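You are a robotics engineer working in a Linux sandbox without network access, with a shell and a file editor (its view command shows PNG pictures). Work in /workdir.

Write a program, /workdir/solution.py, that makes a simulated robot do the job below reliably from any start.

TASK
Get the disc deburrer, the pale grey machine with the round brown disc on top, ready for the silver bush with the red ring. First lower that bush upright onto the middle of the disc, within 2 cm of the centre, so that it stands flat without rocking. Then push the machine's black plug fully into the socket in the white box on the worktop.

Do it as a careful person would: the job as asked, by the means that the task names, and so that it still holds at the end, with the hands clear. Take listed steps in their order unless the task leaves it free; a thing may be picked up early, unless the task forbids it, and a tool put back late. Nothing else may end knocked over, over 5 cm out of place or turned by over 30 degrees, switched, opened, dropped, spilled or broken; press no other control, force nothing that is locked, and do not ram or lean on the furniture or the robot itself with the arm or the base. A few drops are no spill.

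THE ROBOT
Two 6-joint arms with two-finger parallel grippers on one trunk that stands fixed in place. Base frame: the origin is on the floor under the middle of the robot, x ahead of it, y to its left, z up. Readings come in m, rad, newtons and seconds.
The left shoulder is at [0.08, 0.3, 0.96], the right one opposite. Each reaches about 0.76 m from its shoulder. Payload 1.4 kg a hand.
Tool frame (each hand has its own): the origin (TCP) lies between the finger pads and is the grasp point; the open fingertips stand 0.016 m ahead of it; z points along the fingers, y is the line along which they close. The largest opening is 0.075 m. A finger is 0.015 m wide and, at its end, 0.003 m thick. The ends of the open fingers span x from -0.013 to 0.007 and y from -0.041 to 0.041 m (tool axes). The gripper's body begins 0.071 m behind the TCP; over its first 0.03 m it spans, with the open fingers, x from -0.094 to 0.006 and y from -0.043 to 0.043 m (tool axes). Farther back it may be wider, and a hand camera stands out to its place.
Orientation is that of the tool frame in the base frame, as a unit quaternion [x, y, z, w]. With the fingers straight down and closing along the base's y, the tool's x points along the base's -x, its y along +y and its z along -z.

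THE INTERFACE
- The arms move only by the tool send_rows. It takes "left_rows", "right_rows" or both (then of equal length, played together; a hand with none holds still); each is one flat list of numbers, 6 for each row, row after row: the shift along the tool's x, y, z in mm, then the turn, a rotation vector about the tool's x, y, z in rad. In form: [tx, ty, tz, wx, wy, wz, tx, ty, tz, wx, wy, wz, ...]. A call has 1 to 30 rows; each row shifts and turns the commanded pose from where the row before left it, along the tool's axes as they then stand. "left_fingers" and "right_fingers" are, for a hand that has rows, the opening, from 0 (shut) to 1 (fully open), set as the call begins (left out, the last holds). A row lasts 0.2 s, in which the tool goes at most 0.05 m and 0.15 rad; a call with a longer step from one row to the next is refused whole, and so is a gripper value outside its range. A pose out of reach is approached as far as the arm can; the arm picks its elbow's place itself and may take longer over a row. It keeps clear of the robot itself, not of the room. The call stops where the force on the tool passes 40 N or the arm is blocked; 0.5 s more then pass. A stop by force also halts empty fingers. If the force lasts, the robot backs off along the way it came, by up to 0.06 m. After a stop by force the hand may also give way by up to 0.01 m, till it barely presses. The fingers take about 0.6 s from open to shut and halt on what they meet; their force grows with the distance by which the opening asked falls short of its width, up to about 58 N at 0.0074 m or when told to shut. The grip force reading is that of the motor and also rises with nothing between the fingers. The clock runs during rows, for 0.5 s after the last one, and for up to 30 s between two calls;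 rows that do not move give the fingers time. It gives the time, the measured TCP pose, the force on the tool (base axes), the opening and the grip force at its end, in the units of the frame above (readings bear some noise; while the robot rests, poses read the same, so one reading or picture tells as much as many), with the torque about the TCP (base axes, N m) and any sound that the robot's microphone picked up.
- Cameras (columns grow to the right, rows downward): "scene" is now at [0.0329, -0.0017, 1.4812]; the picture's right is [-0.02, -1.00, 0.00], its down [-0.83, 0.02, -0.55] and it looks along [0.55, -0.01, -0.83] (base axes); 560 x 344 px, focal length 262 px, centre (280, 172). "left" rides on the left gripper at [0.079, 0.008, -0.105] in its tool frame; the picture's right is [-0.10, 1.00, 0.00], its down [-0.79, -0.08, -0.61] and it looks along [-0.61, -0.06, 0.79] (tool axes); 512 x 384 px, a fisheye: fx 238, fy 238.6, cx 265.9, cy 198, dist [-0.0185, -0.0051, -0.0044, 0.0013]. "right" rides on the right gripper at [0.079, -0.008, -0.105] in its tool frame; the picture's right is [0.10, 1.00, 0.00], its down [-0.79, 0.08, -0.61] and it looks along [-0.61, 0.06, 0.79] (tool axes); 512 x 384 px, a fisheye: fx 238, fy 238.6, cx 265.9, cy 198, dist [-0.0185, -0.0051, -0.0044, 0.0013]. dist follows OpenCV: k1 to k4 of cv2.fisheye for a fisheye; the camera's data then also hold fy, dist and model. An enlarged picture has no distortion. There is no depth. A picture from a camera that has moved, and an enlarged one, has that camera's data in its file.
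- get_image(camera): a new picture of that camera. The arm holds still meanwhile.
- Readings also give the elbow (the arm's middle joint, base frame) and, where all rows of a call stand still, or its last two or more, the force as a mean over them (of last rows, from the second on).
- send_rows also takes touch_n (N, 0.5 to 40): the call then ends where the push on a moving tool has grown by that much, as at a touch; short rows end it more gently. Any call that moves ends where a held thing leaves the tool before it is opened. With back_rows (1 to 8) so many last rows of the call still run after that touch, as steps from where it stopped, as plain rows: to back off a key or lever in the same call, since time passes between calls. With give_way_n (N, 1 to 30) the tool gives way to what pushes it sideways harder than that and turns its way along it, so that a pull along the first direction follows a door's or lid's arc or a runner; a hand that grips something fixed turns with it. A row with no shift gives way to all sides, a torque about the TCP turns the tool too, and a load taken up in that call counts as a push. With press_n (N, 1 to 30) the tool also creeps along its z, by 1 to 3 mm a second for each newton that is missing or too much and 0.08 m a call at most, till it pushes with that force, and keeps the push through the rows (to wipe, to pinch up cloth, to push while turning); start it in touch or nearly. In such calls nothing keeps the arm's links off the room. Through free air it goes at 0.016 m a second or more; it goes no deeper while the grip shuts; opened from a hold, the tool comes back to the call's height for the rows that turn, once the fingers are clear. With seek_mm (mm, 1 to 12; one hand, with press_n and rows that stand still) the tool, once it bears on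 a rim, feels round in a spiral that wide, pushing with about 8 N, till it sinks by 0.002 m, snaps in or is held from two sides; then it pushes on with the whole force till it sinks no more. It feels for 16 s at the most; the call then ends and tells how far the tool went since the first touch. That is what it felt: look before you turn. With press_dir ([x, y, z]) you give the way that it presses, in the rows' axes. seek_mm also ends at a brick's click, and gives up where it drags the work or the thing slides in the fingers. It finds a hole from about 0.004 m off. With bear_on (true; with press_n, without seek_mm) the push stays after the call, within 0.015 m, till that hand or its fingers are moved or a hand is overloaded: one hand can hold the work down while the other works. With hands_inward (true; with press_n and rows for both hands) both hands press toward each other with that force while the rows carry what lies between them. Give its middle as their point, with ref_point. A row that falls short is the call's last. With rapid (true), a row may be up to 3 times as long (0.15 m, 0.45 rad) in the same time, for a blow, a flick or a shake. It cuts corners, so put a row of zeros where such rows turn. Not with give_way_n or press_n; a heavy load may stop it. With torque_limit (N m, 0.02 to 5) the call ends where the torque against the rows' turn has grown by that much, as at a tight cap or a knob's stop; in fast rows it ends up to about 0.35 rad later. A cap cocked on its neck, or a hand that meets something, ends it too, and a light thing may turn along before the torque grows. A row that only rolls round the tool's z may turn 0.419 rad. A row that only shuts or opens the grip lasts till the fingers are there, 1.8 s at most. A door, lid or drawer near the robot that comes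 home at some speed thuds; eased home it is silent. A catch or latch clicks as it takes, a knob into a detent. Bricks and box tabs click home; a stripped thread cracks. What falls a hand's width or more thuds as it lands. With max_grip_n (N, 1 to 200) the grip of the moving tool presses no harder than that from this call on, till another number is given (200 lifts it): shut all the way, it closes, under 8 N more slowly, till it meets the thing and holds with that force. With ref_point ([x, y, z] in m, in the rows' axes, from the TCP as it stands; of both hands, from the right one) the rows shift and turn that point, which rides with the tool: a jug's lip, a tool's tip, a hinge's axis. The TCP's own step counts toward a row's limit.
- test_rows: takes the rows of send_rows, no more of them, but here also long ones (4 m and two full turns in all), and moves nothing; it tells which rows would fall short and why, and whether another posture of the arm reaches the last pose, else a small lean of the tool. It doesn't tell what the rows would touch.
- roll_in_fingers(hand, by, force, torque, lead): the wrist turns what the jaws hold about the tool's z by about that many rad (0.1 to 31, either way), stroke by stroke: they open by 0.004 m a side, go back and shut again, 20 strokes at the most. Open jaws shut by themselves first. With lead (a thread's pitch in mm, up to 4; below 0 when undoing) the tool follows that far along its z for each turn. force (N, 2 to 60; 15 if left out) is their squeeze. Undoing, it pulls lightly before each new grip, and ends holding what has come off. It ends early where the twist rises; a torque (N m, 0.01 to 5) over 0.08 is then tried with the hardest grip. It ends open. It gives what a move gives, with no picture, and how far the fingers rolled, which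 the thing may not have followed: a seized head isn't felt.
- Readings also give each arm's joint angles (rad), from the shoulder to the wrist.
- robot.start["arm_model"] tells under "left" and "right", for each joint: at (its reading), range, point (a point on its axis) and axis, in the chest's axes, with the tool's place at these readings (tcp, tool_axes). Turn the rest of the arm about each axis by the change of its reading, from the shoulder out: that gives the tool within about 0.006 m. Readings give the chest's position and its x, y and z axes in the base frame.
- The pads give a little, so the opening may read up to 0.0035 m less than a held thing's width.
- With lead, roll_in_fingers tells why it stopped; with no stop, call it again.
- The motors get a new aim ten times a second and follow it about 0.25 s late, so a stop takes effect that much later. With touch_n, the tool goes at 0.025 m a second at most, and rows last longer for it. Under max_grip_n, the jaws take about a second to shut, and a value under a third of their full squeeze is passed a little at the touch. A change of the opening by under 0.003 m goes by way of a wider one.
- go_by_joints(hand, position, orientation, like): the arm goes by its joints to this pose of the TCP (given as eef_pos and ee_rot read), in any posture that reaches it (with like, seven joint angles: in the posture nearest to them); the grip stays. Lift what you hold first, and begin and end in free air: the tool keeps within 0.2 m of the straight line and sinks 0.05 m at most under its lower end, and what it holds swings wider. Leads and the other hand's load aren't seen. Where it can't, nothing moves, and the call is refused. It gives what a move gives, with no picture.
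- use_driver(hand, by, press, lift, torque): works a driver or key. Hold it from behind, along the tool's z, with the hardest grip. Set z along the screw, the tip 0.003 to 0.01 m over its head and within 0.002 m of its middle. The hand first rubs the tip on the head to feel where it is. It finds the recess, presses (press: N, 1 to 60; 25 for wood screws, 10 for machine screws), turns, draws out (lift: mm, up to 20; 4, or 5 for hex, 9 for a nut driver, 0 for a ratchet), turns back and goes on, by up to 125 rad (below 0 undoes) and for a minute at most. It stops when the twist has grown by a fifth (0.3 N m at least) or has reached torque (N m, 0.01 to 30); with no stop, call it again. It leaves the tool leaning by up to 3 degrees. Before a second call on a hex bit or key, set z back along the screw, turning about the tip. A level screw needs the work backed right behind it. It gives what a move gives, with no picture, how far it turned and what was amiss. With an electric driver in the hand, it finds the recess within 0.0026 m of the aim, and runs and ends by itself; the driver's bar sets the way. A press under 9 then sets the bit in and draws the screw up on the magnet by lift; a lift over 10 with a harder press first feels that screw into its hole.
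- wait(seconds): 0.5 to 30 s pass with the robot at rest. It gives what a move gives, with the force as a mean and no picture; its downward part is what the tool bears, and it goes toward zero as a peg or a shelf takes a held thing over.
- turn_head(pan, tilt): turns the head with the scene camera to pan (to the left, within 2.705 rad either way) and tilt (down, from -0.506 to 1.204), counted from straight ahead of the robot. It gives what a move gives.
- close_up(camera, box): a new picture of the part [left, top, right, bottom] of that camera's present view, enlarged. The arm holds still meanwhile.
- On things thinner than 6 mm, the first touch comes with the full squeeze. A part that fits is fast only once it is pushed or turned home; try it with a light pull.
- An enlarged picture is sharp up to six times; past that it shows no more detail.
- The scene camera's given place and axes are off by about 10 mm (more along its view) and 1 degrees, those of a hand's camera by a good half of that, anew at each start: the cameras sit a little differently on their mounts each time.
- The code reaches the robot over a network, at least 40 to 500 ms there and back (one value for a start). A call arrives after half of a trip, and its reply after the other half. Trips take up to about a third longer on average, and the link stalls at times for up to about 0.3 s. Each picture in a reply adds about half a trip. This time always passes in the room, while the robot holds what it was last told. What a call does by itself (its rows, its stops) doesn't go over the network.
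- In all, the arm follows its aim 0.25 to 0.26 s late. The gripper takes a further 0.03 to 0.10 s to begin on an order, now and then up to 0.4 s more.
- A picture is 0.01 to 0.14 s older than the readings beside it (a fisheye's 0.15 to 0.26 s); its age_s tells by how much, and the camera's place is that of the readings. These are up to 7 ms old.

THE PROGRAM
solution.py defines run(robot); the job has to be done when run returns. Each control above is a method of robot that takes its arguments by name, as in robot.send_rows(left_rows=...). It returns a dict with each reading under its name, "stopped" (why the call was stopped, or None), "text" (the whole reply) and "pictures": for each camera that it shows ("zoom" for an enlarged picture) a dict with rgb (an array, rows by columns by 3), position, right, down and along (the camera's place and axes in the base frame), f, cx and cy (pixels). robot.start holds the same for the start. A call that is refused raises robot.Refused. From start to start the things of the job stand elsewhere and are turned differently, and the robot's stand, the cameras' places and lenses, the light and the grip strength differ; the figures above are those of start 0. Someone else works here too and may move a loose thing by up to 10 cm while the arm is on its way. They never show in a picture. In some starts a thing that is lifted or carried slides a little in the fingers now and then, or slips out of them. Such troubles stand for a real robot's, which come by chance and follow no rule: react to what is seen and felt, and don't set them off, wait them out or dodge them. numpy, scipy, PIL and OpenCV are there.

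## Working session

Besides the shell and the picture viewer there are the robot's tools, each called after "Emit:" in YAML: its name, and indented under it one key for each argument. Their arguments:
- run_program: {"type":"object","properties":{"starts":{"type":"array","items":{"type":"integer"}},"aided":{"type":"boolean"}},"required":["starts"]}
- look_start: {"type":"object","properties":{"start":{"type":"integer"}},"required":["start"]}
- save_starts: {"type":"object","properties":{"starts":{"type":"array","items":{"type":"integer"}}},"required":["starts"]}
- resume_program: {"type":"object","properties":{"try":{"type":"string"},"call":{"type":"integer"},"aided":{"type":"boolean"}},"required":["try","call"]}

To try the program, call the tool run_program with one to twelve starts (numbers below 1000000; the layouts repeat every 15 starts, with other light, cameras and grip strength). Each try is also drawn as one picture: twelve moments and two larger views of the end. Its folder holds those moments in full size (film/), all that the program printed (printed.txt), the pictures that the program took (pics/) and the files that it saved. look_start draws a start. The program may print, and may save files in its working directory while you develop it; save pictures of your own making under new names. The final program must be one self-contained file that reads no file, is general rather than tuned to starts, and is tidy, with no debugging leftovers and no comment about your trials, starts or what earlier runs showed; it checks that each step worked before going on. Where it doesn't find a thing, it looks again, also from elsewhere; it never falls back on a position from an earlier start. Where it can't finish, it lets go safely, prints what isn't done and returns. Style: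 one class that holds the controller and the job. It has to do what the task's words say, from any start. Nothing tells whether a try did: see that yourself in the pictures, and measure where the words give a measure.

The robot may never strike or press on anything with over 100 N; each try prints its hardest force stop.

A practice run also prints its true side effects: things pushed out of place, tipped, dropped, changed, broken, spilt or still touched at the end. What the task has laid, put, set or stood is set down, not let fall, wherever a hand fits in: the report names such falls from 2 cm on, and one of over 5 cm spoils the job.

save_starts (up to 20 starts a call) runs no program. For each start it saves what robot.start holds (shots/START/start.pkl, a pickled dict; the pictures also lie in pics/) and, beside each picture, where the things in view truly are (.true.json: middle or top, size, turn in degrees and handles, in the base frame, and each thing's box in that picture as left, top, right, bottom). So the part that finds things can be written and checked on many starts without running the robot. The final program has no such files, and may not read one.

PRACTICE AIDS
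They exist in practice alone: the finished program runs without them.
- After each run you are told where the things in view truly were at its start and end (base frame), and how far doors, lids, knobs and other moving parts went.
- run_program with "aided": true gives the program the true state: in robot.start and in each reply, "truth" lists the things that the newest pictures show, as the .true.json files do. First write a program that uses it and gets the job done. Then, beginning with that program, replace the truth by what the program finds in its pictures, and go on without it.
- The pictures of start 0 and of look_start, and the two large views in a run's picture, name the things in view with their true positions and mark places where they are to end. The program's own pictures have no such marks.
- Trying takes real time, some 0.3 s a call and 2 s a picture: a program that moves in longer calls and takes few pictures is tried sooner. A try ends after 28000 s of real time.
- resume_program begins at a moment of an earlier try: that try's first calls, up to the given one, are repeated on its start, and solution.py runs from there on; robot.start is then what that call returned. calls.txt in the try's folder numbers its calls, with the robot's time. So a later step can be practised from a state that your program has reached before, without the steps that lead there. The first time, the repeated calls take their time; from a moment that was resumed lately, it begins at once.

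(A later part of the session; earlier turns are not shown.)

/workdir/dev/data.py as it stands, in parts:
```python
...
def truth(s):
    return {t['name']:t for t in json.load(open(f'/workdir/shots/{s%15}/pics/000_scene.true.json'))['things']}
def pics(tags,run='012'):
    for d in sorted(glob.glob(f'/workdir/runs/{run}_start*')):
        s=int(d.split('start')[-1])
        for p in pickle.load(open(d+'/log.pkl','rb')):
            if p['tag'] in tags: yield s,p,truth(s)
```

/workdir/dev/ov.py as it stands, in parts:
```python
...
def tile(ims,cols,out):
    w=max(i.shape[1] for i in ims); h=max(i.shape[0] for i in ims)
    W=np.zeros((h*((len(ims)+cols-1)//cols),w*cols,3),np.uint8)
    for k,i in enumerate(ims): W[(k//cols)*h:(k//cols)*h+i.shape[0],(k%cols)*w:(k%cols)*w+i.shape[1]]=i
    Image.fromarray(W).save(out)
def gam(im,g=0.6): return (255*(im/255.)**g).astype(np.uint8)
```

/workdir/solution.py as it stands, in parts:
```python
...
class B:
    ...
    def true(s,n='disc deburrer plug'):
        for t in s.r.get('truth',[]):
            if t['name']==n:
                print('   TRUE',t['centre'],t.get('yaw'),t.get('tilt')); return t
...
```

```bash
cd /workdir; cat dev/base.py; cat dev/vis.py; cat dev/data.py dev/geo.py dev/t_sock2.py dev/mk.sh
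```

```text
import numpy as np, pickle
from scipy.spatial.transform import Rotation as Rot
np.set_printoptions(precision=4,suppress=True,linewidth=160)
def rot(axis,a):
    return Rot.from_rotvec(np.array(axis,float)*a).as_matrix()
def toolR(az,lean,roll=0):
    return rot([0,0,1],np.radians(az))@rot([0,1,0],-np.radians(lean))@np.diag([-1.,1,-1])@rot([0,0,1],np.radians(roll))
def proj(p, X):
    d=np.array(X)-p['position']
    return p['cx']+p['f']*(d@p['right'])/(d@p['along']), p['cy']+p['f']*(d@p['down'])/(d@p['along'])
def rodr(k,a):
    K=np.array([[0,-k[2],k[1]],[k[2],0,-k[0]],[-k[1],k[0],0]])
    return np.eye(3)+np.sin(a)*K+(1-np.cos(a))*K@K
IDX=[0,1,3,4,5,6]
class Arm:
    def __init__(s,m,chest):
        s.idx=IDX
        s.at=np.array(m['at'])[s.idx]; s.rng=np.array(m['range'])[s.idx]
        s.pt=np.array(m['point'])[s.idx]+chest; s.ax=np.array(m['axis'])[s.idx]
        s.ax/=np.linalg.norm(s.ax,axis=1)[:,None]
        s.tcp=np.array(m['tcp'])+chest; s.R0=np.array(m['tool_axes']).T
        u,_,v=np.linalg.svd(s.R0); s.R0=u@v
    def fk(s,q):
        R=np.eye(3); t=np.zeros(3); P=[];A=[]
        for i in range(6):
            P.append(R@s.pt[i]+t); A.append(R@s.ax[i])
            Ri=rodr(s.ax[i],q[i]-s.at[i])
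            t=t+R@(s.pt[i]-Ri@s.pt[i]); R=R@Ri
        return R@s.tcp+t,R@s.R0,np.array(P),np.array(A)
    def jac(s,q):
        p0,R0,P,A=s.fk(q); return np.vstack([np.cross(A,p0-P).T,A.T])
    def ik(s,p,R,q=None,it=60):
        q=s.at.copy() if q is None else q.copy()
        lo=s.rng[:,0].copy(); hi=s.rng[:,1]; lo[2]=0.26
        for k in range(it):
            p0,R0,P,A=s.fk(q)
            e=np.r_[p-p0,0.2*Rot.from_matrix(R@R0.T).as_rotvec()]
            if np.linalg.norm(e)<1e-6: break
            J=np.vstack([np.cross(A,p0-P).T,0.2*A.T])
            d=np.linalg.solve(J.T@J+2e-5*np.eye(6),J.T@e)
            d*=min(1,0.4/np.abs(d).max())
            q=np.clip(q+d,lo,hi)
        return q,np.linalg.norm(e)
class B:
    def __init__(s,robot,st=None):
        s.robot=robot; s.r=robot.start; s.log=[]; s.mv=[]; s.scene=robot.start['pictures'].get('scene')
        s.T={t['name']:t for t in robot.start.get('truth',[])}
        s.cmd={h:s.pose(h) for h in['left','right']}
        s.arm={h:Arm(s.r['arm_model'][h],np.array(s.r['chest position'])) for h in['left','right']}
        s.model=s.r['arm_model']; s.quiet=False
    def pose(s,h):
        return np.array(s.r[h+'_eef_pos']),Rot.from_quat(s.r[h+'_ee_rot']).as_matrix()
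    def q(s,h): return np.array(s.r[h+'_joint angles'])[IDX]
    def send(s,h,rows,f=None,**k):
        if f is not None: k[h+'_fingers']=f
        s.r=s.robot.send_rows(**{h+'_rows':[float(x) for x in rows]},**k)
        p,R=s.cmd[h]
        for r in np.reshape(rows,(-1,6)):
            p=p+R@r[:3]/1000; R=R@Rot.from_rotvec(r[3:]).as_matrix()
        s.cmd[h]=(p,R)
        if s.r['stopped']: print('STOP',s.r['stopped']); s.cmd[h]=s.pose(h)
        for x in s.r:
            if 'reach' in x or 'sound' in x or 'hear' in x: print(x,s.r[x])
        s.mv.append(dict(h=h,cmd=s.cmd[h],r={k:v for k,v in s.r.items() if k not in('pictures','text')}))
        return s.r
    def rows(s,p0,R0,p1,R1,v=0.03,w=0.1):
        rv=Rot.from_matrix(R0.T@R1).as_rotvec()
        n=max(1,int(np.ceil(max(np.linalg.norm(p1-p0)/v,np.linalg.norm(rv)/w))))
        out=[];R=R0
        for i in range(n):
            out+=list(R.T@(p1-p0)/n*1000)+list(rv/n); R=R@Rot.from_rotvec(rv/n).as_matrix()
        return [float(x) for x in out]
    def go(s,h,p,R,v=0.03,w=0.1,still=0,**k):
        p=np.array(p,float)
        rows=s.rows(*s.cmd[h],p,R,v,w)+[0]*6*still
        for i in range(0,len(rows),180):
            s.send(h,rows[i:i+180],**k)
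        s.show(h,p,R)
    def show(s,h,p=None,R=None):
        if s.quiet: return
        p1,R1=s.pose(h)
        e='' if p is None else f'err {np.round((p1-p)*1000,1)} {np.round(np.degrees(Rot.from_matrix(R1@R.T).as_rotvec()),1)}'
        print(h[0],s.r['time_s'],p1,e,'F',s.r[h+'_ft_force'],'w',s.r[h+'_gripper_width'])
    def keep(s,r,c,tag):
        s.r={**s.r,**r}; p=dict(r['pictures'][c]); p['tag']=tag; p['r']={k:v for k,v in s.r.items() if k not in('pictures','text')}; s.log.append(p); return p
    def img(s,c,tag=''):
        p=s.keep(s.robot.get_image(camera=c),c,tag or c)
        if c=='scene': s.scene=p
        return p
    def zoom(s,c,box,tag=''):
        return s.keep(s.robot.close_up(camera=c,box=[int(b) for b in box]),'zoom',tag or c+'zoom')
    def zs(s,X,w=45,tag=''):
        u,v=proj(s.scene,X); return s.zoom('scene',[u-w,v-w*0.614,u+w,v+w*0.614],tag)
    def head(s,X):
        s.r=s.robot.turn_head(pan=float(np.arctan2(X[1],X[0])),tilt=0.78); s.img('scene')
    def save(s):
        pickle.dump(s.log,open('log.pkl','wb')); pickle.dump((s.model,s.mv),open('mv.pkl','wb'))
    def true(s,n='disc deburrer plug'):
        for t in s.r.get('truth',[]):
            if t['name']==n:
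                print('   TRUE',t['centre'],t.get('yaw'),t.get('tilt')); return t
    def grip(s,h,f,n=4,**k):
        s.send(h,[0]*6*n,f,**k); s.show(h)
    def fine(s,h,p,R,n=3,tol=0.0015,**k):
        p=np.array(p,float); qt=s.quiet; s.quiet=True
        s.go(h,p,R,**k)
        for i in range(n):
            p1,R1=s.pose(h)
            if np.linalg.norm(p1-p)<tol: break
            pc,Rc=s.cmd[h]
            s.go(h,pc+(p-p1),R@R1.T@Rc)
        s.quiet=qt; s.show(h,p,R)
import cv2
import numpy as np
from scipy.spatial.transform import Rotation

X, Y, Z = np.eye(3)
STEP, LINE, ANY, BRIGHT = 1, 2, 0, -1

def unit(v):
    return v / np.linalg.norm(v, axis=-1, keepdims=True)
def turn(vector):
    return cv2.Rodrigues(np.asarray(vector, float))[0]
def turn_of(R):
    return Rotation.from_matrix(R).as_rotvec()

def camera_of(picture):
    axes = np.array([picture["right"], picture["down"], picture["along"]], float)
    rgb = picture["rgb"].astype(np.float32)
    smooth = cv2.GaussianBlur(rgb, (0, 0), 0.9)
    return dict(eye=np.array(picture["position"], float), axes=Rotation.from_matrix(axes).as_matrix(), f=picture["f"],
                centre=np.array([picture["cx"], picture["cy"]]), rgb=smooth, grey=np.log(smooth.mean(2) + 12))
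def project(cam, points):
    d = (np.asarray(points) - cam["eye"]) @ cam["axes"].T
    return cam["centre"] + cam["f"] * d[..., :2] / np.maximum(d[..., 2:], 1e-3)
def ray(cam, uv):
    d = (np.asarray(uv, float) - cam["centre"]) / cam["f"]
    return unit(np.concatenate([d, np.ones(d.shape[:-1] + (1,))], -1) @ cam["axes"])
def on_level(cam, uv, z):
    d = ray(cam, uv)
    return cam["eye"] + d * (z - cam["eye"][2]) / d[..., 2:]
def sample(image, uv):
    flat = uv.reshape(-1, uv.shape[-2], 2).astype(np.float32)
    out = np.concatenate([cv2.remap(image, flat[i:i + 30000], None, cv2.INTER_LINEAR, borderMode=cv2.BORDER_REPLICATE)
                          for i in range(0, len(flat), 30000)])
    return out.reshape(uv.shape[:-1] + image.shape[2:])

def edge(points, along, outward, kind):
    n = len(points)
    return np.hstack([points, np.broadcast_to(along, (n, 3)), np.broadcast_to(outward, (n, 3)), np.full((n, 1), kind)])
def circle(centre, radius, n, kind):
    a = np.linspace(0, 2 * np.pi, n, endpoint=False)
    out = np.stack([np.cos(a), np.sin(a), 0 * a], 1)
    return edge(centre + radius * out, np.cross(Z, out), out, kind)
def box_outline(eye, centre, half, radius, n, kind):
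    inner, parts = np.array(half) - radius, [np.zeros((0, 10))]
    for k in range(3):
        e, a, b = np.roll(np.eye(3), -k, 0)
        for sa, sb in ((1, 1), (1, -1), (-1, 1), (-1, -1)):
            mid = centre + inner * (sa * a + sb * b)
            out = unit(np.cross(e, mid - eye))
            out *= np.sign(out @ (sa * a + sb * b))
            if out @ a * sa >= 0 and out @ b * sb >= 0:
                steps = np.linspace(-1, 1, max(2, int(n * inner[k] / inner.max())))
                parts.append(edge(mid + radius * out + np.outer(steps, inner * e), e, out, kind))
    return np.vstack(parts)

def in_picture(cam, edges, R, t):
    P = edges[:, :3] @ R.T + t
    uv = project(cam, P)
    along = unit(project(cam, P + 1e-4 * edges[:, 3:6] @ R.T) - uv)
    normal = along[:, ::-1] * (1, -1)
    side = ((project(cam, P + 1e-4 * edges[:, 6:9] @ R.T) - uv) * normal).sum(1, keepdims=True)
    normal = normal * np.where(side < 0, -1, 1)
    size = np.array(cam["grey"].shape[::-1])
    return P, uv, normal, ((uv > 3) & (uv < size - 4)).all(1)

def match(image, uv, normal, kind, reach, weak, width=2):
    pad = 2 * width + 2
    s = np.arange(-2 * reach - pad, 2 * reach + pad + 1) / 2
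    spots = uv[:, None] + s[:, None] * normal[:, None]
    side = 1.5 * normal[:, None, ::-1] * (1, -1)
    p = (sample(image, spots) + sample(image, spots + side) + sample(image, spots - side)) / 3
    slope = np.roll(p, -2, 1) - np.roll(p, 2, 1)
    wide = np.stack([np.roll(p, 2 * width, 1), np.roll(p, -2 * width, 1)])
    dip = 1.5 * (wide.mean(0) - p) - 0.75 * np.abs(wide[0] - wide[1])
    k = kind[:, None]
    r = np.where(k == LINE, dip, np.where(k == ANY, np.abs(slope), k * slope))
    before, after = np.roll(r, 1, 1), np.roll(r, -1, 1)
    peak = (r >= before) & (r > after) & (r > weak) & (np.abs(s) <= reach)
    value = np.where(peak, r / (np.abs(r) + 4 * weak) * np.exp(-(s / reach) ** 2), 0)
    rows, best = np.arange(len(uv)), value.argmax(1)
    a, b, c = before[rows, best], r[rows, best], after[rows, best]
    shift = s[best] + np.clip(0.25 * (a - c) / np.minimum(a - 2 * b + c, -1e-9), -0.25, 0.25)
    return shift, np.where(value[rows, best] > 0, b / (np.abs(b) + 2 * weak), 0)

def fit(cam, shape, R, t, spread, reaches, channel="grey", weak=0.015, prior=None, width=2):
    """spread: 6x6 square root of the pose's prior covariance (shift, turn about the origin of the thing)"""
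    R0, t0 = prior or (R, t)
    root = np.linalg.inv(spread)
    for reach in reaches:
        edges = shape(R.T @ (cam["eye"] - t))
        P, uv, normal, inside = in_picture(cam, edges, R, t)
        if inside.sum() < 8:
            return dict(R=R, t=t, score=0.0, seen=0.0, info=root.T @ root)
        P, uv, normal, kind = P[inside], uv[inside], normal[inside], edges[inside, 9]
        shift, strength = match(cam[channel], uv, normal, kind, reach, weak, width)
        g = np.stack([((project(cam, P + 1e-5 * e) - uv) * normal).sum(1) for e in np.eye(3)], 1) / 1e-5
        J = np.hstack([g, np.cross(P - t, g)])
        off = np.r_[t0 - t, turn_of(R0 @ R.T)]
        x = np.zeros(6)
        for scale in np.geomspace(reach, max(0.8, reach / 5), 6):
            w = strength / (1 + ((shift - J @ x) / scale) ** 2) ** 2 / max(1.0, reach / 3) ** 2 / 2
            info = J.T @ (w[:, None] * J) + root.T @ root
            x = np.linalg.solve(info, J.T @ (w * shift) + root.T @ root @ off)
        R, t = turn(x[3:]) @ R, t + x[:3]
    good = strength * np.exp(-((shift - J @ x) / 1.5) ** 2)
    return dict(R=R, t=t, score=good.mean(), seen=inside.mean(), info=info, res=shift - J @ x, good=good, edges=edges[inside], g=g)

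def spread(shift, angle):
    return np.diag(np.r_[np.broadcast_to(shift, 3), np.radians(np.broadcast_to(angle, 3))])

G = dict(hs=0.0095, hr=0.0031, cr=0.023, half=0.042, rr=0.003)
def socket_shape(eye):
    """origin: middle of the plate's top; holes along y"""
    rim = box_outline(eye, -0.005 * Z, (G['half'], G['half'], 0.005), G['rr'], 24, ANY)
    return np.vstack([circle(G['hs'] * Y, G['hr'], 16, STEP), circle(-G['hs'] * Y, G['hr'], 16, STEP),
                      circle(0 * Z, G['cr'], 48, LINE), rim[(rim[:, 2] > -0.004) & (np.abs(rim[:, 5]) < 0.5)]])

def find_socket(cam, R, t, shift=0.03, angle=5):
    scale = cam["f"] / ((t - cam["eye"]) @ cam["axes"][2])
    radius = 0.0026 * scale
    grey = cam["grey"]
    dark = cv2.GaussianBlur(cv2.morphologyEx(grey, cv2.MORPH_BLACKHAT, cv2.getStructuringElement(cv2.MORPH_ELLIPSE, (2*int(2 * radius)+1,) * 2)), (0, 0), radius / 2)
    ground = cv2.GaussianBlur(grey, (0, 0), 2.5 * radius)
    spots = np.argwhere((dark == cv2.dilate(dark, np.ones((int(2 * radius) | 1,) * 2))) & (dark > 0.03) & (ground > np.percentile(ground, 99) - 0.6))[:, ::-1]
    spots = spots[np.linalg.norm(spots - project(cam, t), axis=1) < 2 * shift * scale]
    want = np.diff(project(cam, t + np.outer([-1, 1], 0.0095 * R[:, 1])), axis=0)[0]
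    guesses = []
    for a in spots:
        for b in spots:
            miss = np.linalg.norm(b - a - want) / np.linalg.norm(want)
            if miss < 0.4:
                far = np.linalg.norm(t - cam["eye"]) * np.linalg.norm(want) / np.linalg.norm(b - a)
                guesses.append((miss / np.sqrt(min(dark[a[1], a[0]], dark[b[1], b[0]])) + 0.2 / np.sqrt(min(dark[a[1], a[0]], dark[b[1], b[0]])), cam["eye"] + far * ray(cam, (a + b) / 2)))
    guesses.sort(key=lambda g: g[0])
    k = scale / 1000
    reaches = [int(np.ceil(r * k)) + 1 for r in (5, 4, 3, 2, 1)] + [3, 2]
    fits = [fit(cam, socket_shape, R, place, spread(shift, angle), reaches, prior=(R, t), width=max(2, round(0.7 * k))) for place in [t] + [g[1] for g in guesses[:5]]]
    return max(fits, key=lambda f: f["score"] * f["seen"] ** 0.3)

def draw(pic, cam, shape, f, s=1, col=(0,255,0), im=None, g=0.7):
    if im is None: im = cv2.resize((255*(pic['rgb']/255.)**g).astype(np.uint8), None, fx=s, fy=s, interpolation=cv2.INTER_CUBIC)
    e = shape(f['R'].T @ (cam['eye'] - f['t']))
    for u in project(cam, e[:, :3] @ f['R'].T + f['t']):
        if abs(u).max()<3000: cv2.circle(im, tuple(int(round(x*16)) for x in (u + 0.5) * s - 0.5), 14, col, -1, cv2.LINE_AA, 4)
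    return im
import sys; sys.path.insert(0,'/workdir/dev')
import pickle, json, glob, numpy as np
from ov import tile, gam
np.set_printoptions(precision=2,suppress=True,linewidth=170)
def truth(s):
    return {t['name']:t for t in json.load(open(f'/workdir/shots/{s%15}/pics/000_scene.true.json'))['things']}
def pics(tags,run='012'):
    for d in sorted(glob.glob(f'/workdir/runs/{run}_start*')):
        s=int(d.split('start')[-1])
        for p in pickle.load(open(d+'/log.pkl','rb')):
            if p['tag'] in tags: yield s,p,truth(s)
from vis import *
def tune(G,keys,items,shape,reaches=(3,2,2),rounds=4,step=0.0004,sp=None,**kw):
    """items: list of [cam,R,t]"""
    sp=spread(0.03,5) if sp is None else sp
    def ev(keep=False):
        tot=0
        for it in items:
            k=dict(kw); k.update(it[3] if len(it)>3 else {})
            f=fit(it[0],shape,it[1],it[2],sp,reaches,**k); tot+=f['score']
            if keep: it[1],it[2]=f['R'],f['t']
        return tot/len(items)
    best=ev(True)
    for r in range(rounds):
        for k in keys:
            for d in(step,-step):
                moved=False
                while True:
                    G[k]+=d; s=ev()
                    if s>best+1e-4: best=ev(True); moved=True
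                    else: G[k]-=d; break
                if moved: break
        print('%.3f'%best,{k:round(G[k]*1000,2) for k in keys},flush=True); step/=2
from data import *
from geo import *
import vis
vis.G.update(cr=0.0245,hr=0.00275,dz=0.0,cz=0.0)
def socket_shape(eye):
    G=vis.G
    rim = box_outline(eye, (-0.005-G['dz']) * Z, (G['half'], G['half'], 0.005), G['rr'], 24, ANY)
    return np.vstack([circle(G['hs'] * Y, G['hr'], 16, STEP), circle(-G['hs'] * Y, G['hr'], 16, STEP),
                      circle(-G['cz'] * Z, G['cr'], 48, LINE), rim[(rim[:, 2] > -0.004-G['dz']) & (np.abs(rim[:, 5]) < 0.5)]])
vis.socket_shape=socket_shape
items=[]
for s,p,T in pics(['plug','rlook','rpre']):
    cam=camera_of(p); S=np.r_[T['socket']['centre'][:2],0.909]
    f=find_socket(cam,np.eye(3),S,0.03,5 if p['tag']!='plug' else 1.5)
    k=cam['f']/((S-cam['eye'])@cam['axes'][2])/1000
    if f['score']>0.4: items.append([cam,f['R'],f['t'],dict(width=max(2,round(0.7*k)))])
print(len(items))
tune(vis.G,['cr','hr','half','rr','dz','cz'],items,socket_shape,rounds=4)
#!/bin/bash
cat /workdir/dev/base.py - > /workdir/solution.py
```

```bash
cd /workdir; cat dev/ov.py dev/tile.py; cat solution.py | sed -n '113,200p'; python3 -c "
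import json
print(json.dumps(json.load(open('shots/0/pics/000_scene.true.json')),indent=None))"
cd dev; python3 -c "
from data import *
ims=[gam(p['rgb']) for s,p,T in pics(['all'])]
print(len(ims))
tile(ims[:6],'t.png',2) if False else None
import inspect,ov; print(inspect.getsource(ov))
"
```

```text
import sys; sys.path.insert(0,'/workdir/dev')
from base import *
import cv2
from PIL import Image
def tile(ims,cols,out):
    w=max(i.shape[1] for i in ims); h=max(i.shape[0] for i in ims)
    W=np.zeros((h*((len(ims)+cols-1)//cols),w*cols,3),np.uint8)
    for k,i in enumerate(ims): W[(k//cols)*h:(k//cols)*h+i.shape[0],(k%cols)*w:(k%cols)*w+i.shape[1]]=i
    Image.fromarray(W).save(out)
def gam(im,g=0.6): return (255*(im/255.)**g).astype(np.uint8)
import sys
from PIL import Image
out=sys.argv[1]; cols=int(sys.argv[2]); sc=float(sys.argv[3]); fs=sys.argv[4:]
ims=[Image.open(f).convert('RGB') for f in fs]
ims=[i.resize((int(i.width*sc),int(i.height*sc)),Image.BICUBIC) if sc!=1 else i for i in ims]
w=max(i.width for i in ims); h=max(i.height for i in ims)
rows=(len(ims)+cols-1)//cols
W=Image.new('RGB',(w*cols,h*rows))
from PIL import ImageDraw
for k,i in enumerate(ims):
    ImageDraw.Draw(i).text((3,3),'/'.join(fs[k].split('/')[-3:]).replace('/pics',''),fill=(255,255,0))
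    W.paste(i,((k%cols)*w,(k//cols)*h))
W.save(out)
def run(robot):
    b=B(robot); T=b.T; b.quiet=True
    S=np.array(T['socket']['centre']); P=np.array(T['disc deburrer plug']['centre'])
    D=np.array(T['abrasive disc']['centre']); U=np.array(T['red-ringed short bush']['centre'])
    b.head(D); b.zs(D+[0,0.02,-0.04],125,'all'); b.zs((S+P)/2,45,'plug')
    h='right'
    b.go(h,[0.38,-0.3,0.98],toolR(0,15))
    b.go(h,[0.48,-0.25,1.08],toolR(0,70)); b.zoom(h,[166,100,366,300],'rcal')
    b.go(h,[S[0],S[1]-0.02,1.02],toolR(0,38),f=0.75); b.zoom(h,[156,10,376,230],'rlook')
    b.go(h,[P[0]-0.03,P[1],0.975],toolR(10,45)); b.zoom(h,[166,10,366,210],'rpre')
    h='left'
    b.go(h,[0.36,0.3,0.98],toolR(0,15))
    b.go(h,[0.45,0.25,1.08],toolR(-25,70)); b.zoom(h,[166,100,366,300],'lcal')
    u=rot([0,0,1],np.radians(-15))[:,0]
    b.go(h,np.r_[U[:2],0.99]-0.05*u,toolR(-15,50),f=0.7); b.zoom(h,[166,30,366,230],'llook')
    b.go(h,np.r_[U[:2],0.94]-0.05*u,toolR(-15,50)); b.zoom(h,[186,70,346,230],'lpre')
    b.save()
{"time_s": 0.0, "things": [{"name": "red-ringed short bush", "centre": [0.512, 0.123, 0.899], "size": [0.035, 0.035, 0.057], "yaw": 118.0, "tilt": 0, "foot_top_z": [0.87, 0.927], "box": [219, 132, 233, 153]}, {"name": "abrasive disc", "centre": [0.597, 0.0, 0.961], "moves": "turns", "axis": [0.0, 0.0, 1.0], "pivot": [0.597, 0.0, 0.955], "now": 0.0, "shut_open": [0.0, 360.0], "box": [248, 89, 289, 119]}, {"name": "disc deburrer plug", "centre": [0.632, -0.117, 0.891], "size": [0.036, 0.04, 0.043], "yaw": -1.0, "tilt": 2, "foot_top_z": [0.869, 0.914], "box": [299, 104, 317, 116]}, {"name": "socket", "centre": [0.557, -0.147, 0.898], "size": [0.084, 0.084, 0.022], "yaw": 90.0, "tilt": 0, "foot_top_z": [0.887, 0.909], "box": [303, 116, 335, 139]}, {"name": "reject bin",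 "centre": [0.64, 0.26, 0.915], "size": [0.12, 0.19, 0.09], "yaw": 90.0, "tilt": 0, "foot_top_z": [0.87, 0.96], "handles": [[0.732, 0.26, 0.915]], "box": [150, 75, 208, 140]}, {"name": "disc deburrer cord", "centre": [0.642, -0.142, 0.889], "corners": [[0.635, -0.175, 0.905], [0.637, -0.176, 0.898], [0.655, -0.088, 0.89], [0.655, -0.088, 0.89]], "top_z": 0.914, "box": [298, 106, 326, 115]}, {"name": "suction head", "centre": [0.595, -0.53, 0.89], "size": [0.057, 0.057, 0.06], "yaw": 90.0, "tilt": 0, "foot_top_z": [0.86, 0.92], "box": [425, 118, 445, 132]}, {"name": "vent button", "centre": [0.595, -0.53, 0.922], "handles": [[0.595, -0.53, 0.925]], "moves": "slides", "axis": [0.0, 0.0, -1.0], "now": -0.0, "shut_open": [0.0, 0.003]}, {"name": "machined bush", "centre": [0.8, -0.142, 0.902], "size": [0.035, 0.035, 0.058], "yaw": 90.0, "tilt": 0, "foot_top_z": [0.873, 0.931], "box": [303, 66, 314, 84]}, {"name": "finished part carrier", "centre": [0.8, -0.11, 0.876], "size": [0.127, 0.185, 0.013], "yaw": 90.0, "tilt": 0, "foot_top_z": [0.87, 0.883], "box": [280, 64, 320, 101]}]}
10
import sys; sys.path.insert(0,'/workdir/dev')
from base import *
import cv2
from PIL import Image
def tile(ims,cols,out):
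    w=max(i.shape[1] for i in ims); h=max(i.shape[0] for i in ims)
    W=np.zeros((h*((len(ims)+cols-1)//cols),w*cols,3),np.uint8)
    for k,i in enumerate(ims): W[(k//cols)*h:(k//cols)*h+i.shape[0],(k%cols)*w:(k%cols)*w+i.shape[1]]=i
    Image.fromarray(W).save(out)
def gam(im,g=0.6): return (255*(im/255.)**g).astype(np.uint8)
```

View /workdir/start0/pics/000_scene.png

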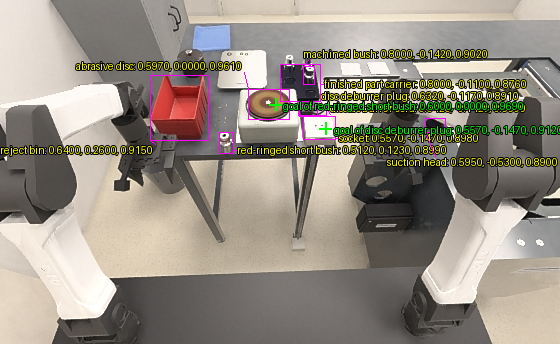

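```bash
cd /workdir/dev; python3 -c "
from data import *
L=list(pics(['all']))
print([s for s,p,T in L])
tile([gam(p['rgb'],0.8) for s,p,T in L[:6]],2,'t.png')
L=list(pics(['plug']))
tile([gam(p['rgb'],0.6) for s,p,T in L[:6]],2,'t2.png')
"
```

```text
[15, 16, 17, 20, 21, 23, 24, 26, 28, 29]
```

View /workdir/dev/t.png

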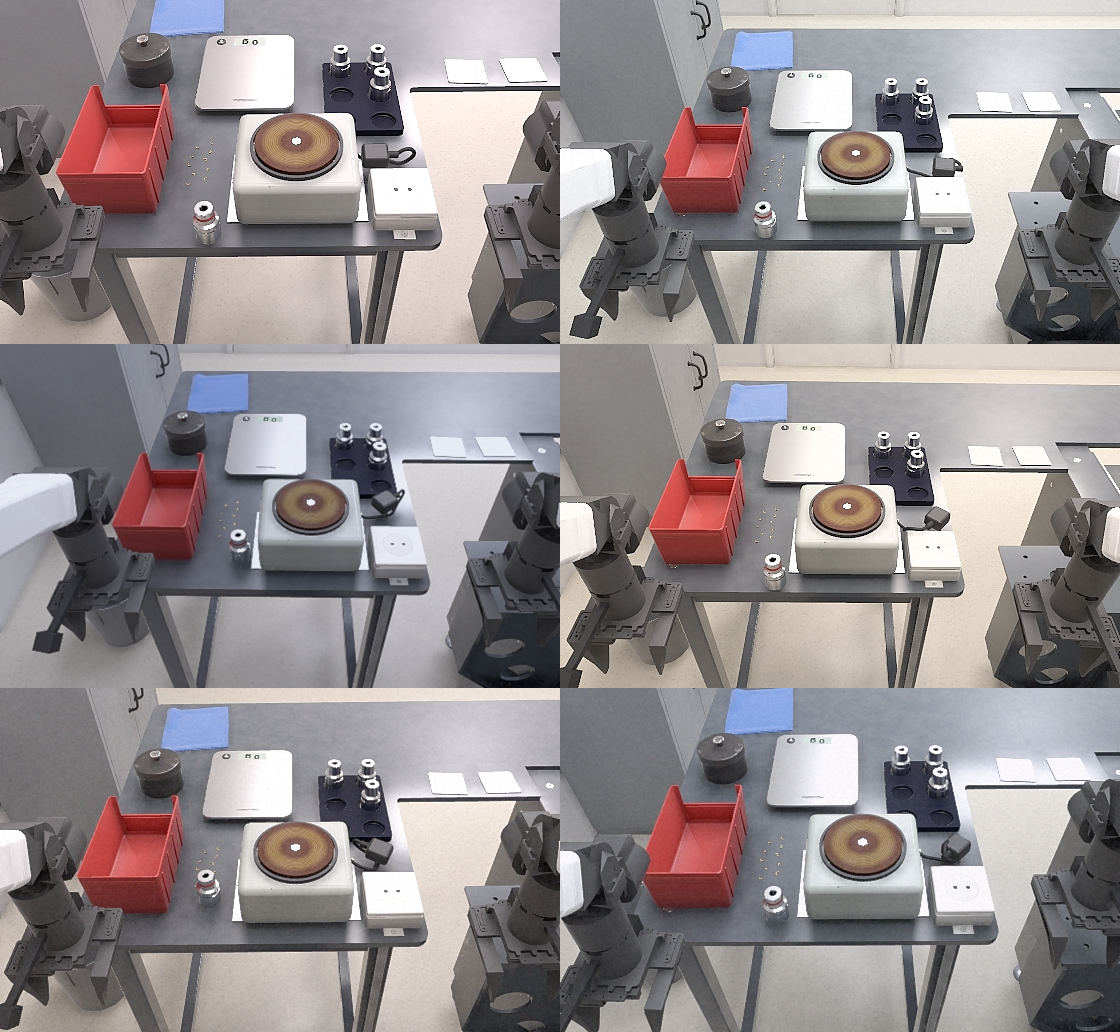

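View /workdir/dev/t2.png

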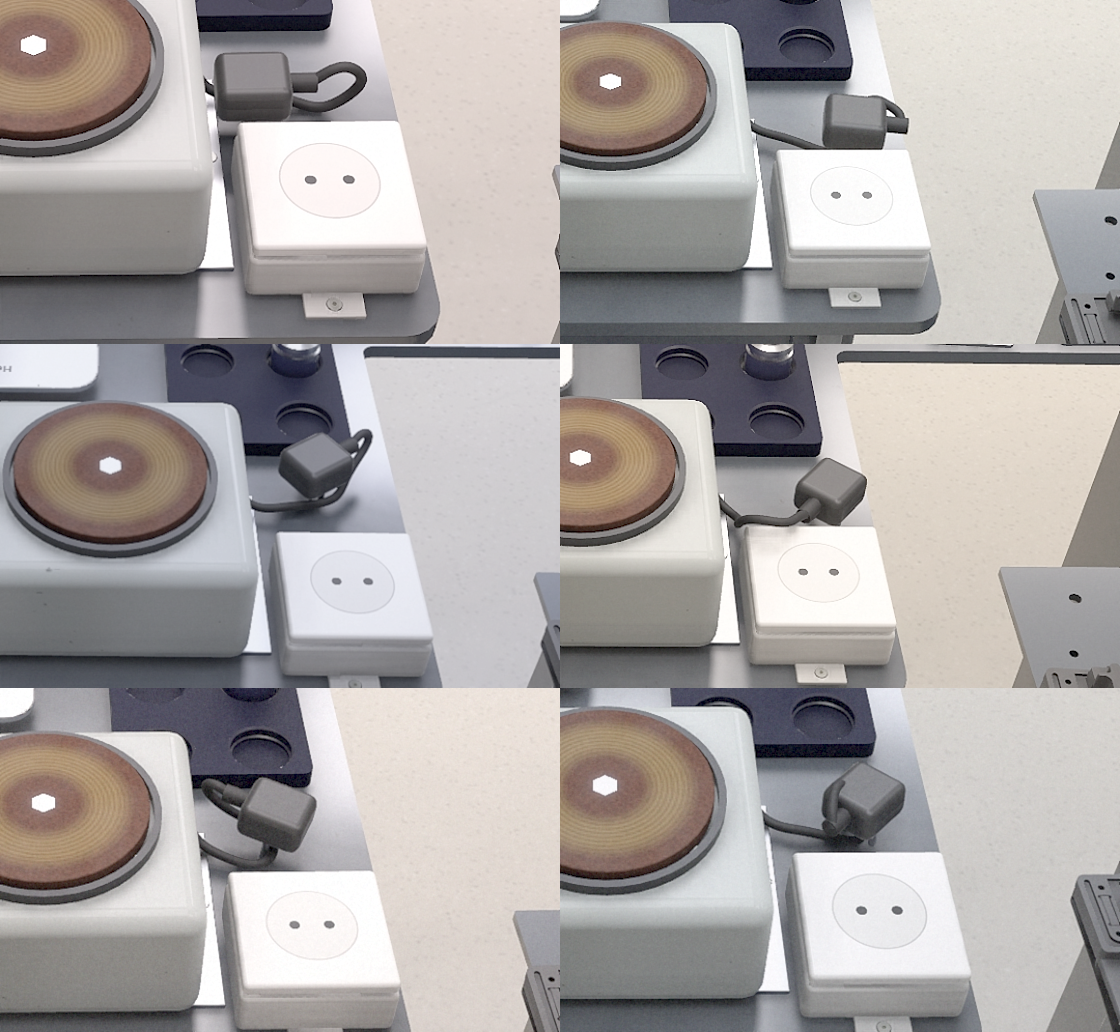

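```bash
cd /workdir/dev; python3 -c "
from data import *
import cv2
r=lambda p:cv2.resize(gam(p['rgb'],0.6)[::-1,::-1],(384,384),interpolation=cv2.INTER_AREA)
ims=[]
for tag in ['rcal','rlook','rpre','llook','lpre']:
    L=list(pics([tag])); ims+=[r(L[i][1]) for i in (0,3,5)]
tile(ims[:9],3,'t.png'); tile(ims[9:],3,'t2.png')
"
```

```text
(no output)
```

View /workdir/dev/t.png

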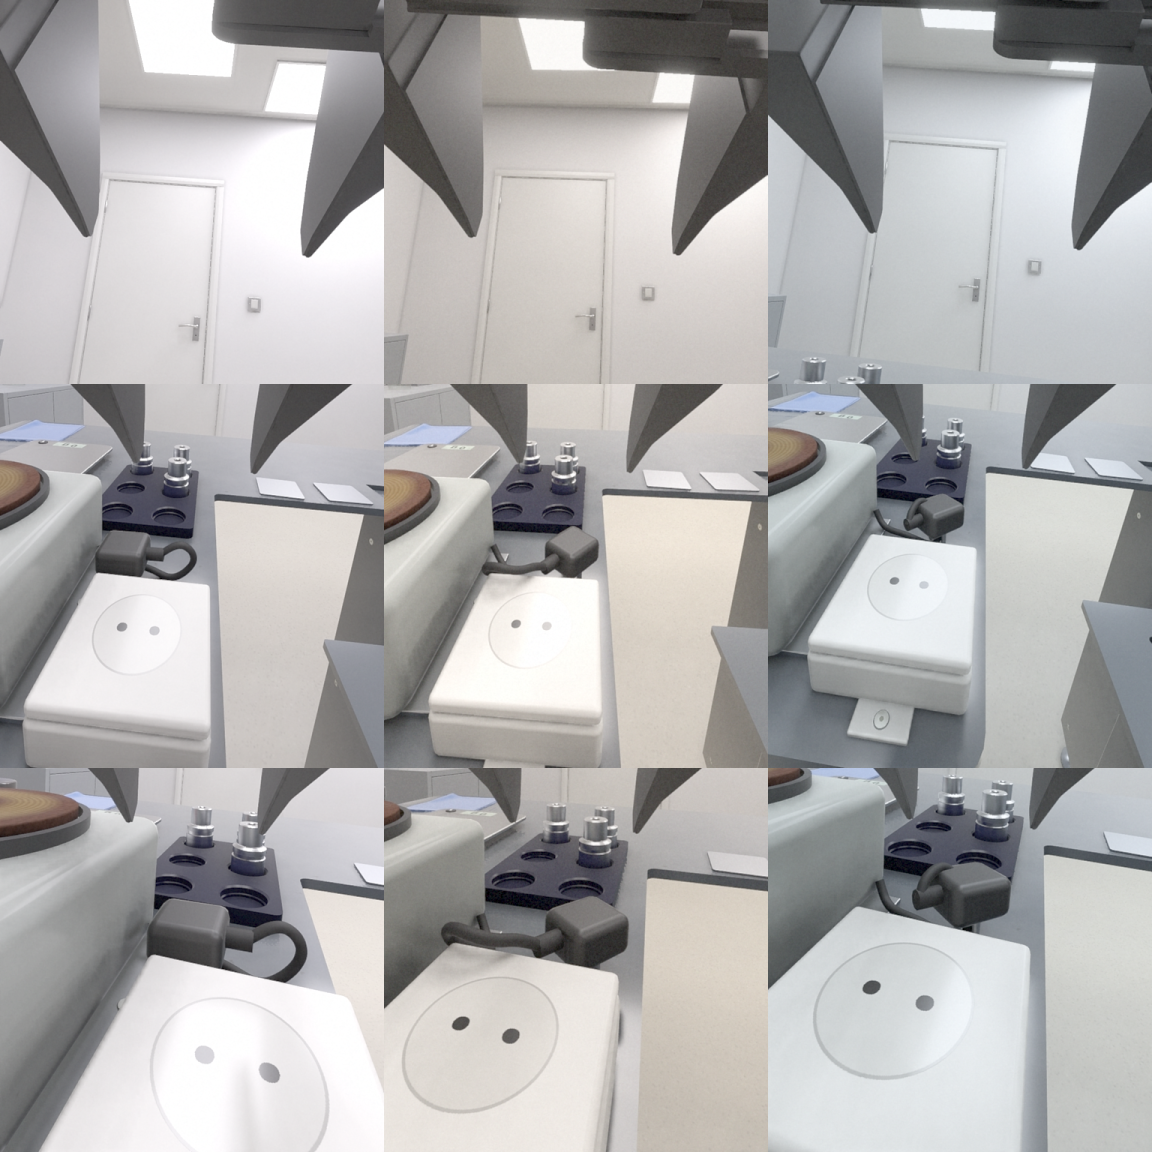

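View /workdir/dev/t2.png

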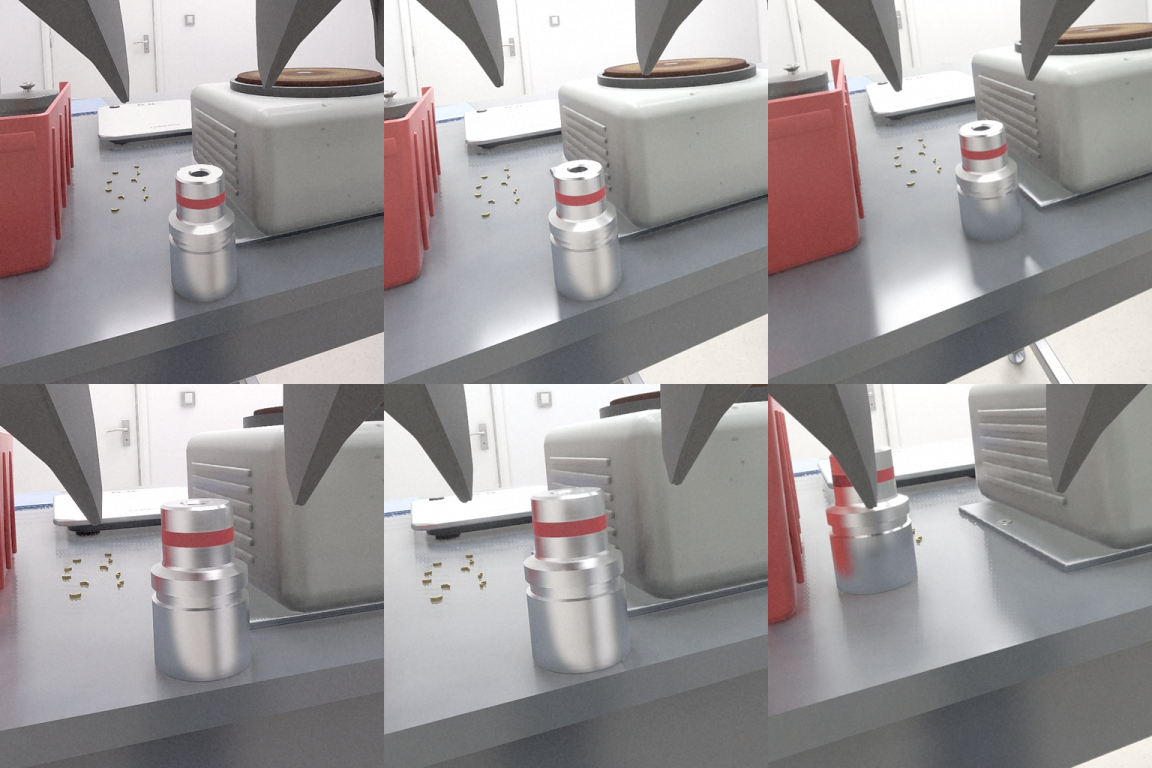

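```bash
cd /workdir/dev; cat ../runs/008_start4/calls.txt | cut -c1-150 | tail -22; cat ../runs/008_start4/printed.txt | tail -30; python3 -c "
from data import *
import cv2
for s in range(15):
    T=truth(s); P=T['disc deburrer plug']; S=T['socket']['centre']; D=T['abrasive disc']['centre']
    print(s,'S',S[:2],'P-S',np.round(np.array(P['centre'][:2])-S[:2],3)*1000,'yaw',P['yaw'],'exit az',(P['yaw']-90+180)%360-180,'tilt',P['tilt'],'U-D',np.round(np.array(T['red-ringed short bush']['centre'][:2])-D[:2],3)*1000)
L=pickle.load(open('../runs/008_start4/log.pkl','rb'))
print([(p['tag'],p['rgb'].shape) for p in L])
tile([gam(p['rgb'],0.6)[::-1,::-1] if p['rgb'].shape[0]!=344 else gam(p['rgb'],0.6) for p in L[-4:]],2,'t.png')
"
```

```text
6 8.4 s send_rows
7 8.7 s close_up
8 10.4 s send_rows
9 11.6 s send_rows
10 11.8 s close_up
11 13.7 s send_rows
12 13.9 s close_up
13 15.4 s send_rows
14 15.7 s close_up
15 17.0 s send_rows
16 18.8 s send_rows
17 19.0 s close_up
18 24.9 s wait
19 25.1 s close_up
20 27.0 s send_rows
21 27.3 s close_up
22 28.8 s send_rows
23 29.1 s close_up
24 32.1 s send_rows
25 33.3 s send_rows
26 33.6 s close_up
27 34.0 s close_up
right t 3.2 [ 0.4192 -0.3003  0.9743] err [-0.8 -0.3 -5.7] [0.1 1.  0. ] F [0.4, 0.1, -1.3] w 0.075 0.0 q [-0.002, 0.276, 0.0, 1.52, 1.103, 1.569, -0.002]
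right t 5.4 [ 0.4966 -0.1191  1.0265] err [-3.4 -2.1  6.5] [ 0.  -0.3  0.6] F [-5.7, -4.3, -3.0] w 0.06 0.0 q [0.468, 0.318, 0.0, 1.391, 0.747, 1.871, 0.349]
right t 7.2 [ 0.6103 -0.0853  0.9769] err [4.3 2.7 6.9] [ 0.1 -1.4 -0.8] F [-12.9, -6.4, -4.5] w 0.06 0.0 q [0.431, 0.862, 0.0, 0.74, 0.833, 1.869, 0.337]
right t 8.4 [ 0.63   -0.0888  0.9365] err [-1.  -0.8  1.5] [ 0.   0.2 -0.1] F [-15.4, -6.2, -3.7] w 0.06 0.1 q [0.405, 0.981, 0.0, 0.672, 0.801, 1.834, 0.311]
   TRUE disc deburrer plug [0.646, -0.088, 0.891] 89.0 3
right t 10.4 [ 0.6445 -0.0914  0.9235] err [ 2.5 -3.4 15.5] [ 0.3 -1.4 -0.2] F [-6.9, -3.3, 3.3] w 0.0598 0.1 q [0.393, 1.019, 0.0, 0.663, 0.74, 1.836, 0.3]
right t 11.6 [ 0.6456 -0.0908  0.9222] err [ 3.6 -2.8 14.2] [ 0.3 -1.5 -0. ] F [-9.8, -5.5, 5.0] w 0.0598 0.0 q [0.393, 1.025, 0.0, 0.66, 0.737, 1.834, 0.295]
   TRUE disc deburrer plug [0.646, -0.088, 0.891] 89.0 3
right t 13.7 [ 0.6506 -0.0862  0.9126]  F [0.7, -0.2, 3.7] w 0.0354 49.6 q [0.398, 1.061, 0.0, 0.634, 0.721, 1.841, 0.298]
   TRUE disc deburrer plug [0.649, -0.087, 0.891] 87.0 0
right t 15.4 [ 0.6521 -0.083   0.9195] err [ 1.5  3.2 -3.1] [ 0.4 -0.6  0.2] F [-5.4, -2.9, 2.4] w 0.0354 49.6 q [0.398, 1.194, 0.0, 0.332, 0.911, 1.829, 0.302]
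   TRUE disc deburrer plug [0.644, -0.086, 0.892] 87.0 3
right t 17.0 [ 0.6494 -0.0856  0.9131] err [-1.2  0.6  0.5] [-0.   0.4  0.1] F [-0.9, -0.6, 4.7] w 0.0354 49.6 q [0.396, 1.173, 0.0, 0.393, 0.89, 1.827, 0.302]
right t 18.8 [ 0.642  -0.0929  0.9008]  F [-0.1, -1.7, 2.9] w 0.0604 0.1 q [0.389, 1.176, 0.0, 0.408, 0.922, 1.827, 0.3]
   TRUE disc deburrer plug [0.646, -0.086, 0.891] 83.0 1
   TRUE disc deburrer plug [0.646, -0.086, 0.891] 83.0 0
right t 27.0 [ 0.6422 -0.0873  0.8993]  F [-5.7, -2.3, 0.0] w 0.0355 50.2 q [0.396, 1.192, 0.0, 0.387, 0.925, 1.82, 0.302]
   TRUE disc deburrer plug [0.647, -0.088, 0.892] 89.0 2
right hand out of reach, approached as far as the arm can row 3 (row 3: the arm is stretched; short by 0.01 m and 0.0 rad)
right t 28.8 [ 0.6341 -0.0904  0.8891] err [-16.5  -4.2 -73.5] [-1.8  6.   0.4] F [1.7, 0.4, -2.4] w 0.0355 50.0 q [0.396, 1.274, 0.0, 0.239, 1.044, 1.819, 0.302]
   TRUE disc deburrer plug [0.644, -0.088, 0.892] 89.0 1
right t 32.1 [ 0.5553 -0.0953  0.9488] err [ 2.3  1.7 -6.2] [ 0.5 -0.5  0.6] F [8.6, 3.9, -4.5] w 0.0355 49.6 q [0.454, 0.578, 0.0, 1.325, 0.548, 1.859, 0.346]
right t 33.3 [ 0.5509 -0.0954  0.9513] err [-2.1  1.6 -3.7] [0.3 0.4 0.1] F [7.3, 2.5, -4.7] w 0.0355 50.1 q [0.457, 0.572, 0.0, 1.314, 0.579, 1.862, 0.354]
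   TRUE disc deburrer plug [0.558, -0.096, 0.943] 89.0 4
0 S [0.557, -0.147] P-S [75. 30.] yaw -1.0 exit az -91.0 tilt 2 U-D [-85. 123.]
1 S [0.607, -0.147] P-S [ 73. -13.] yaw -9.0 exit az -99.0 tilt 0 U-D [-86. 149.]
2 S [0.557, -0.147] P-S [109.   7.] yaw 35.0 exit az -55.0 tilt 1 U-D [-39. 120.]
3 S [0.557, -0.097] P-S [94. 12.] yaw 25.0 exit az -65.0 tilt 0 U-D [-82. 157.]
4 S [0.557, -0.097] P-S [89.  9.] yaw 89.0 exit az -1.0 tilt 3 U-D [-82. 147.]
5 S [0.607, -0.147] P-S [ 81. -19.] yaw -129.0 exit az 141.0 tilt 1 U-D [-86. 119.]
6 S [0.557, -0.147] P-S [95.  7.] yaw 154.0 exit az 64.0 tilt 5 U-D [-20. 139.]
7 S [0.557, -0.147] P-S [ 72. -16.] yaw 12.0 exit az -78.0 tilt 4 U-D [-41. 136.]
8 S [0.507, -0.147] P-S [85. -5.] yaw -133.0 exit az 137.0 tilt 5 U-D [-62. 130.]
9 S [0.557, -0.247] P-S [103.   2.] yaw -27.0 exit az -117.0 tilt 3 U-D [-56. 129.]
10 S [0.507, -0.197] P-S [ 92. -35.] yaw 114.0 exit az 24.0 tilt 2 U-D [-23. 127.]
11 S [0.557, -0.147] P-S [109.  26.] yaw -148.0 exit az 122.0 tilt 0 U-D [-86. 219.]
12 S [0.557, -0.147] P-S [114.  11.] yaw 96.0 exit az 6.0 tilt 0 U-D [-73. 120.]
13 S [0.607, -0.197] P-S [106.  -4.] yaw 3.0 exit az -87.0 tilt 1 U-D [-79. 148.]
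14 S [0.507, -0.147] P-S [ 87. -32.] yaw -77.0 exit az -167.0 tilt 7 U-D [-47. 163.]
[('scene', (344, 560, 3)), ('pre', (512, 512, 3)), ('at', (512, 512, 3)), ('grip', (512, 512, 3)), ('lift', (512, 512, 3)), ('rel', (512, 512, 3)), ('rel5', (512, 512, 3)), ('grip', (512, 512, 3)), ('lift', (512, 512, 3)), ('over', (512, 512, 3)), ('scenezoom', (344, 560, 3))]
```

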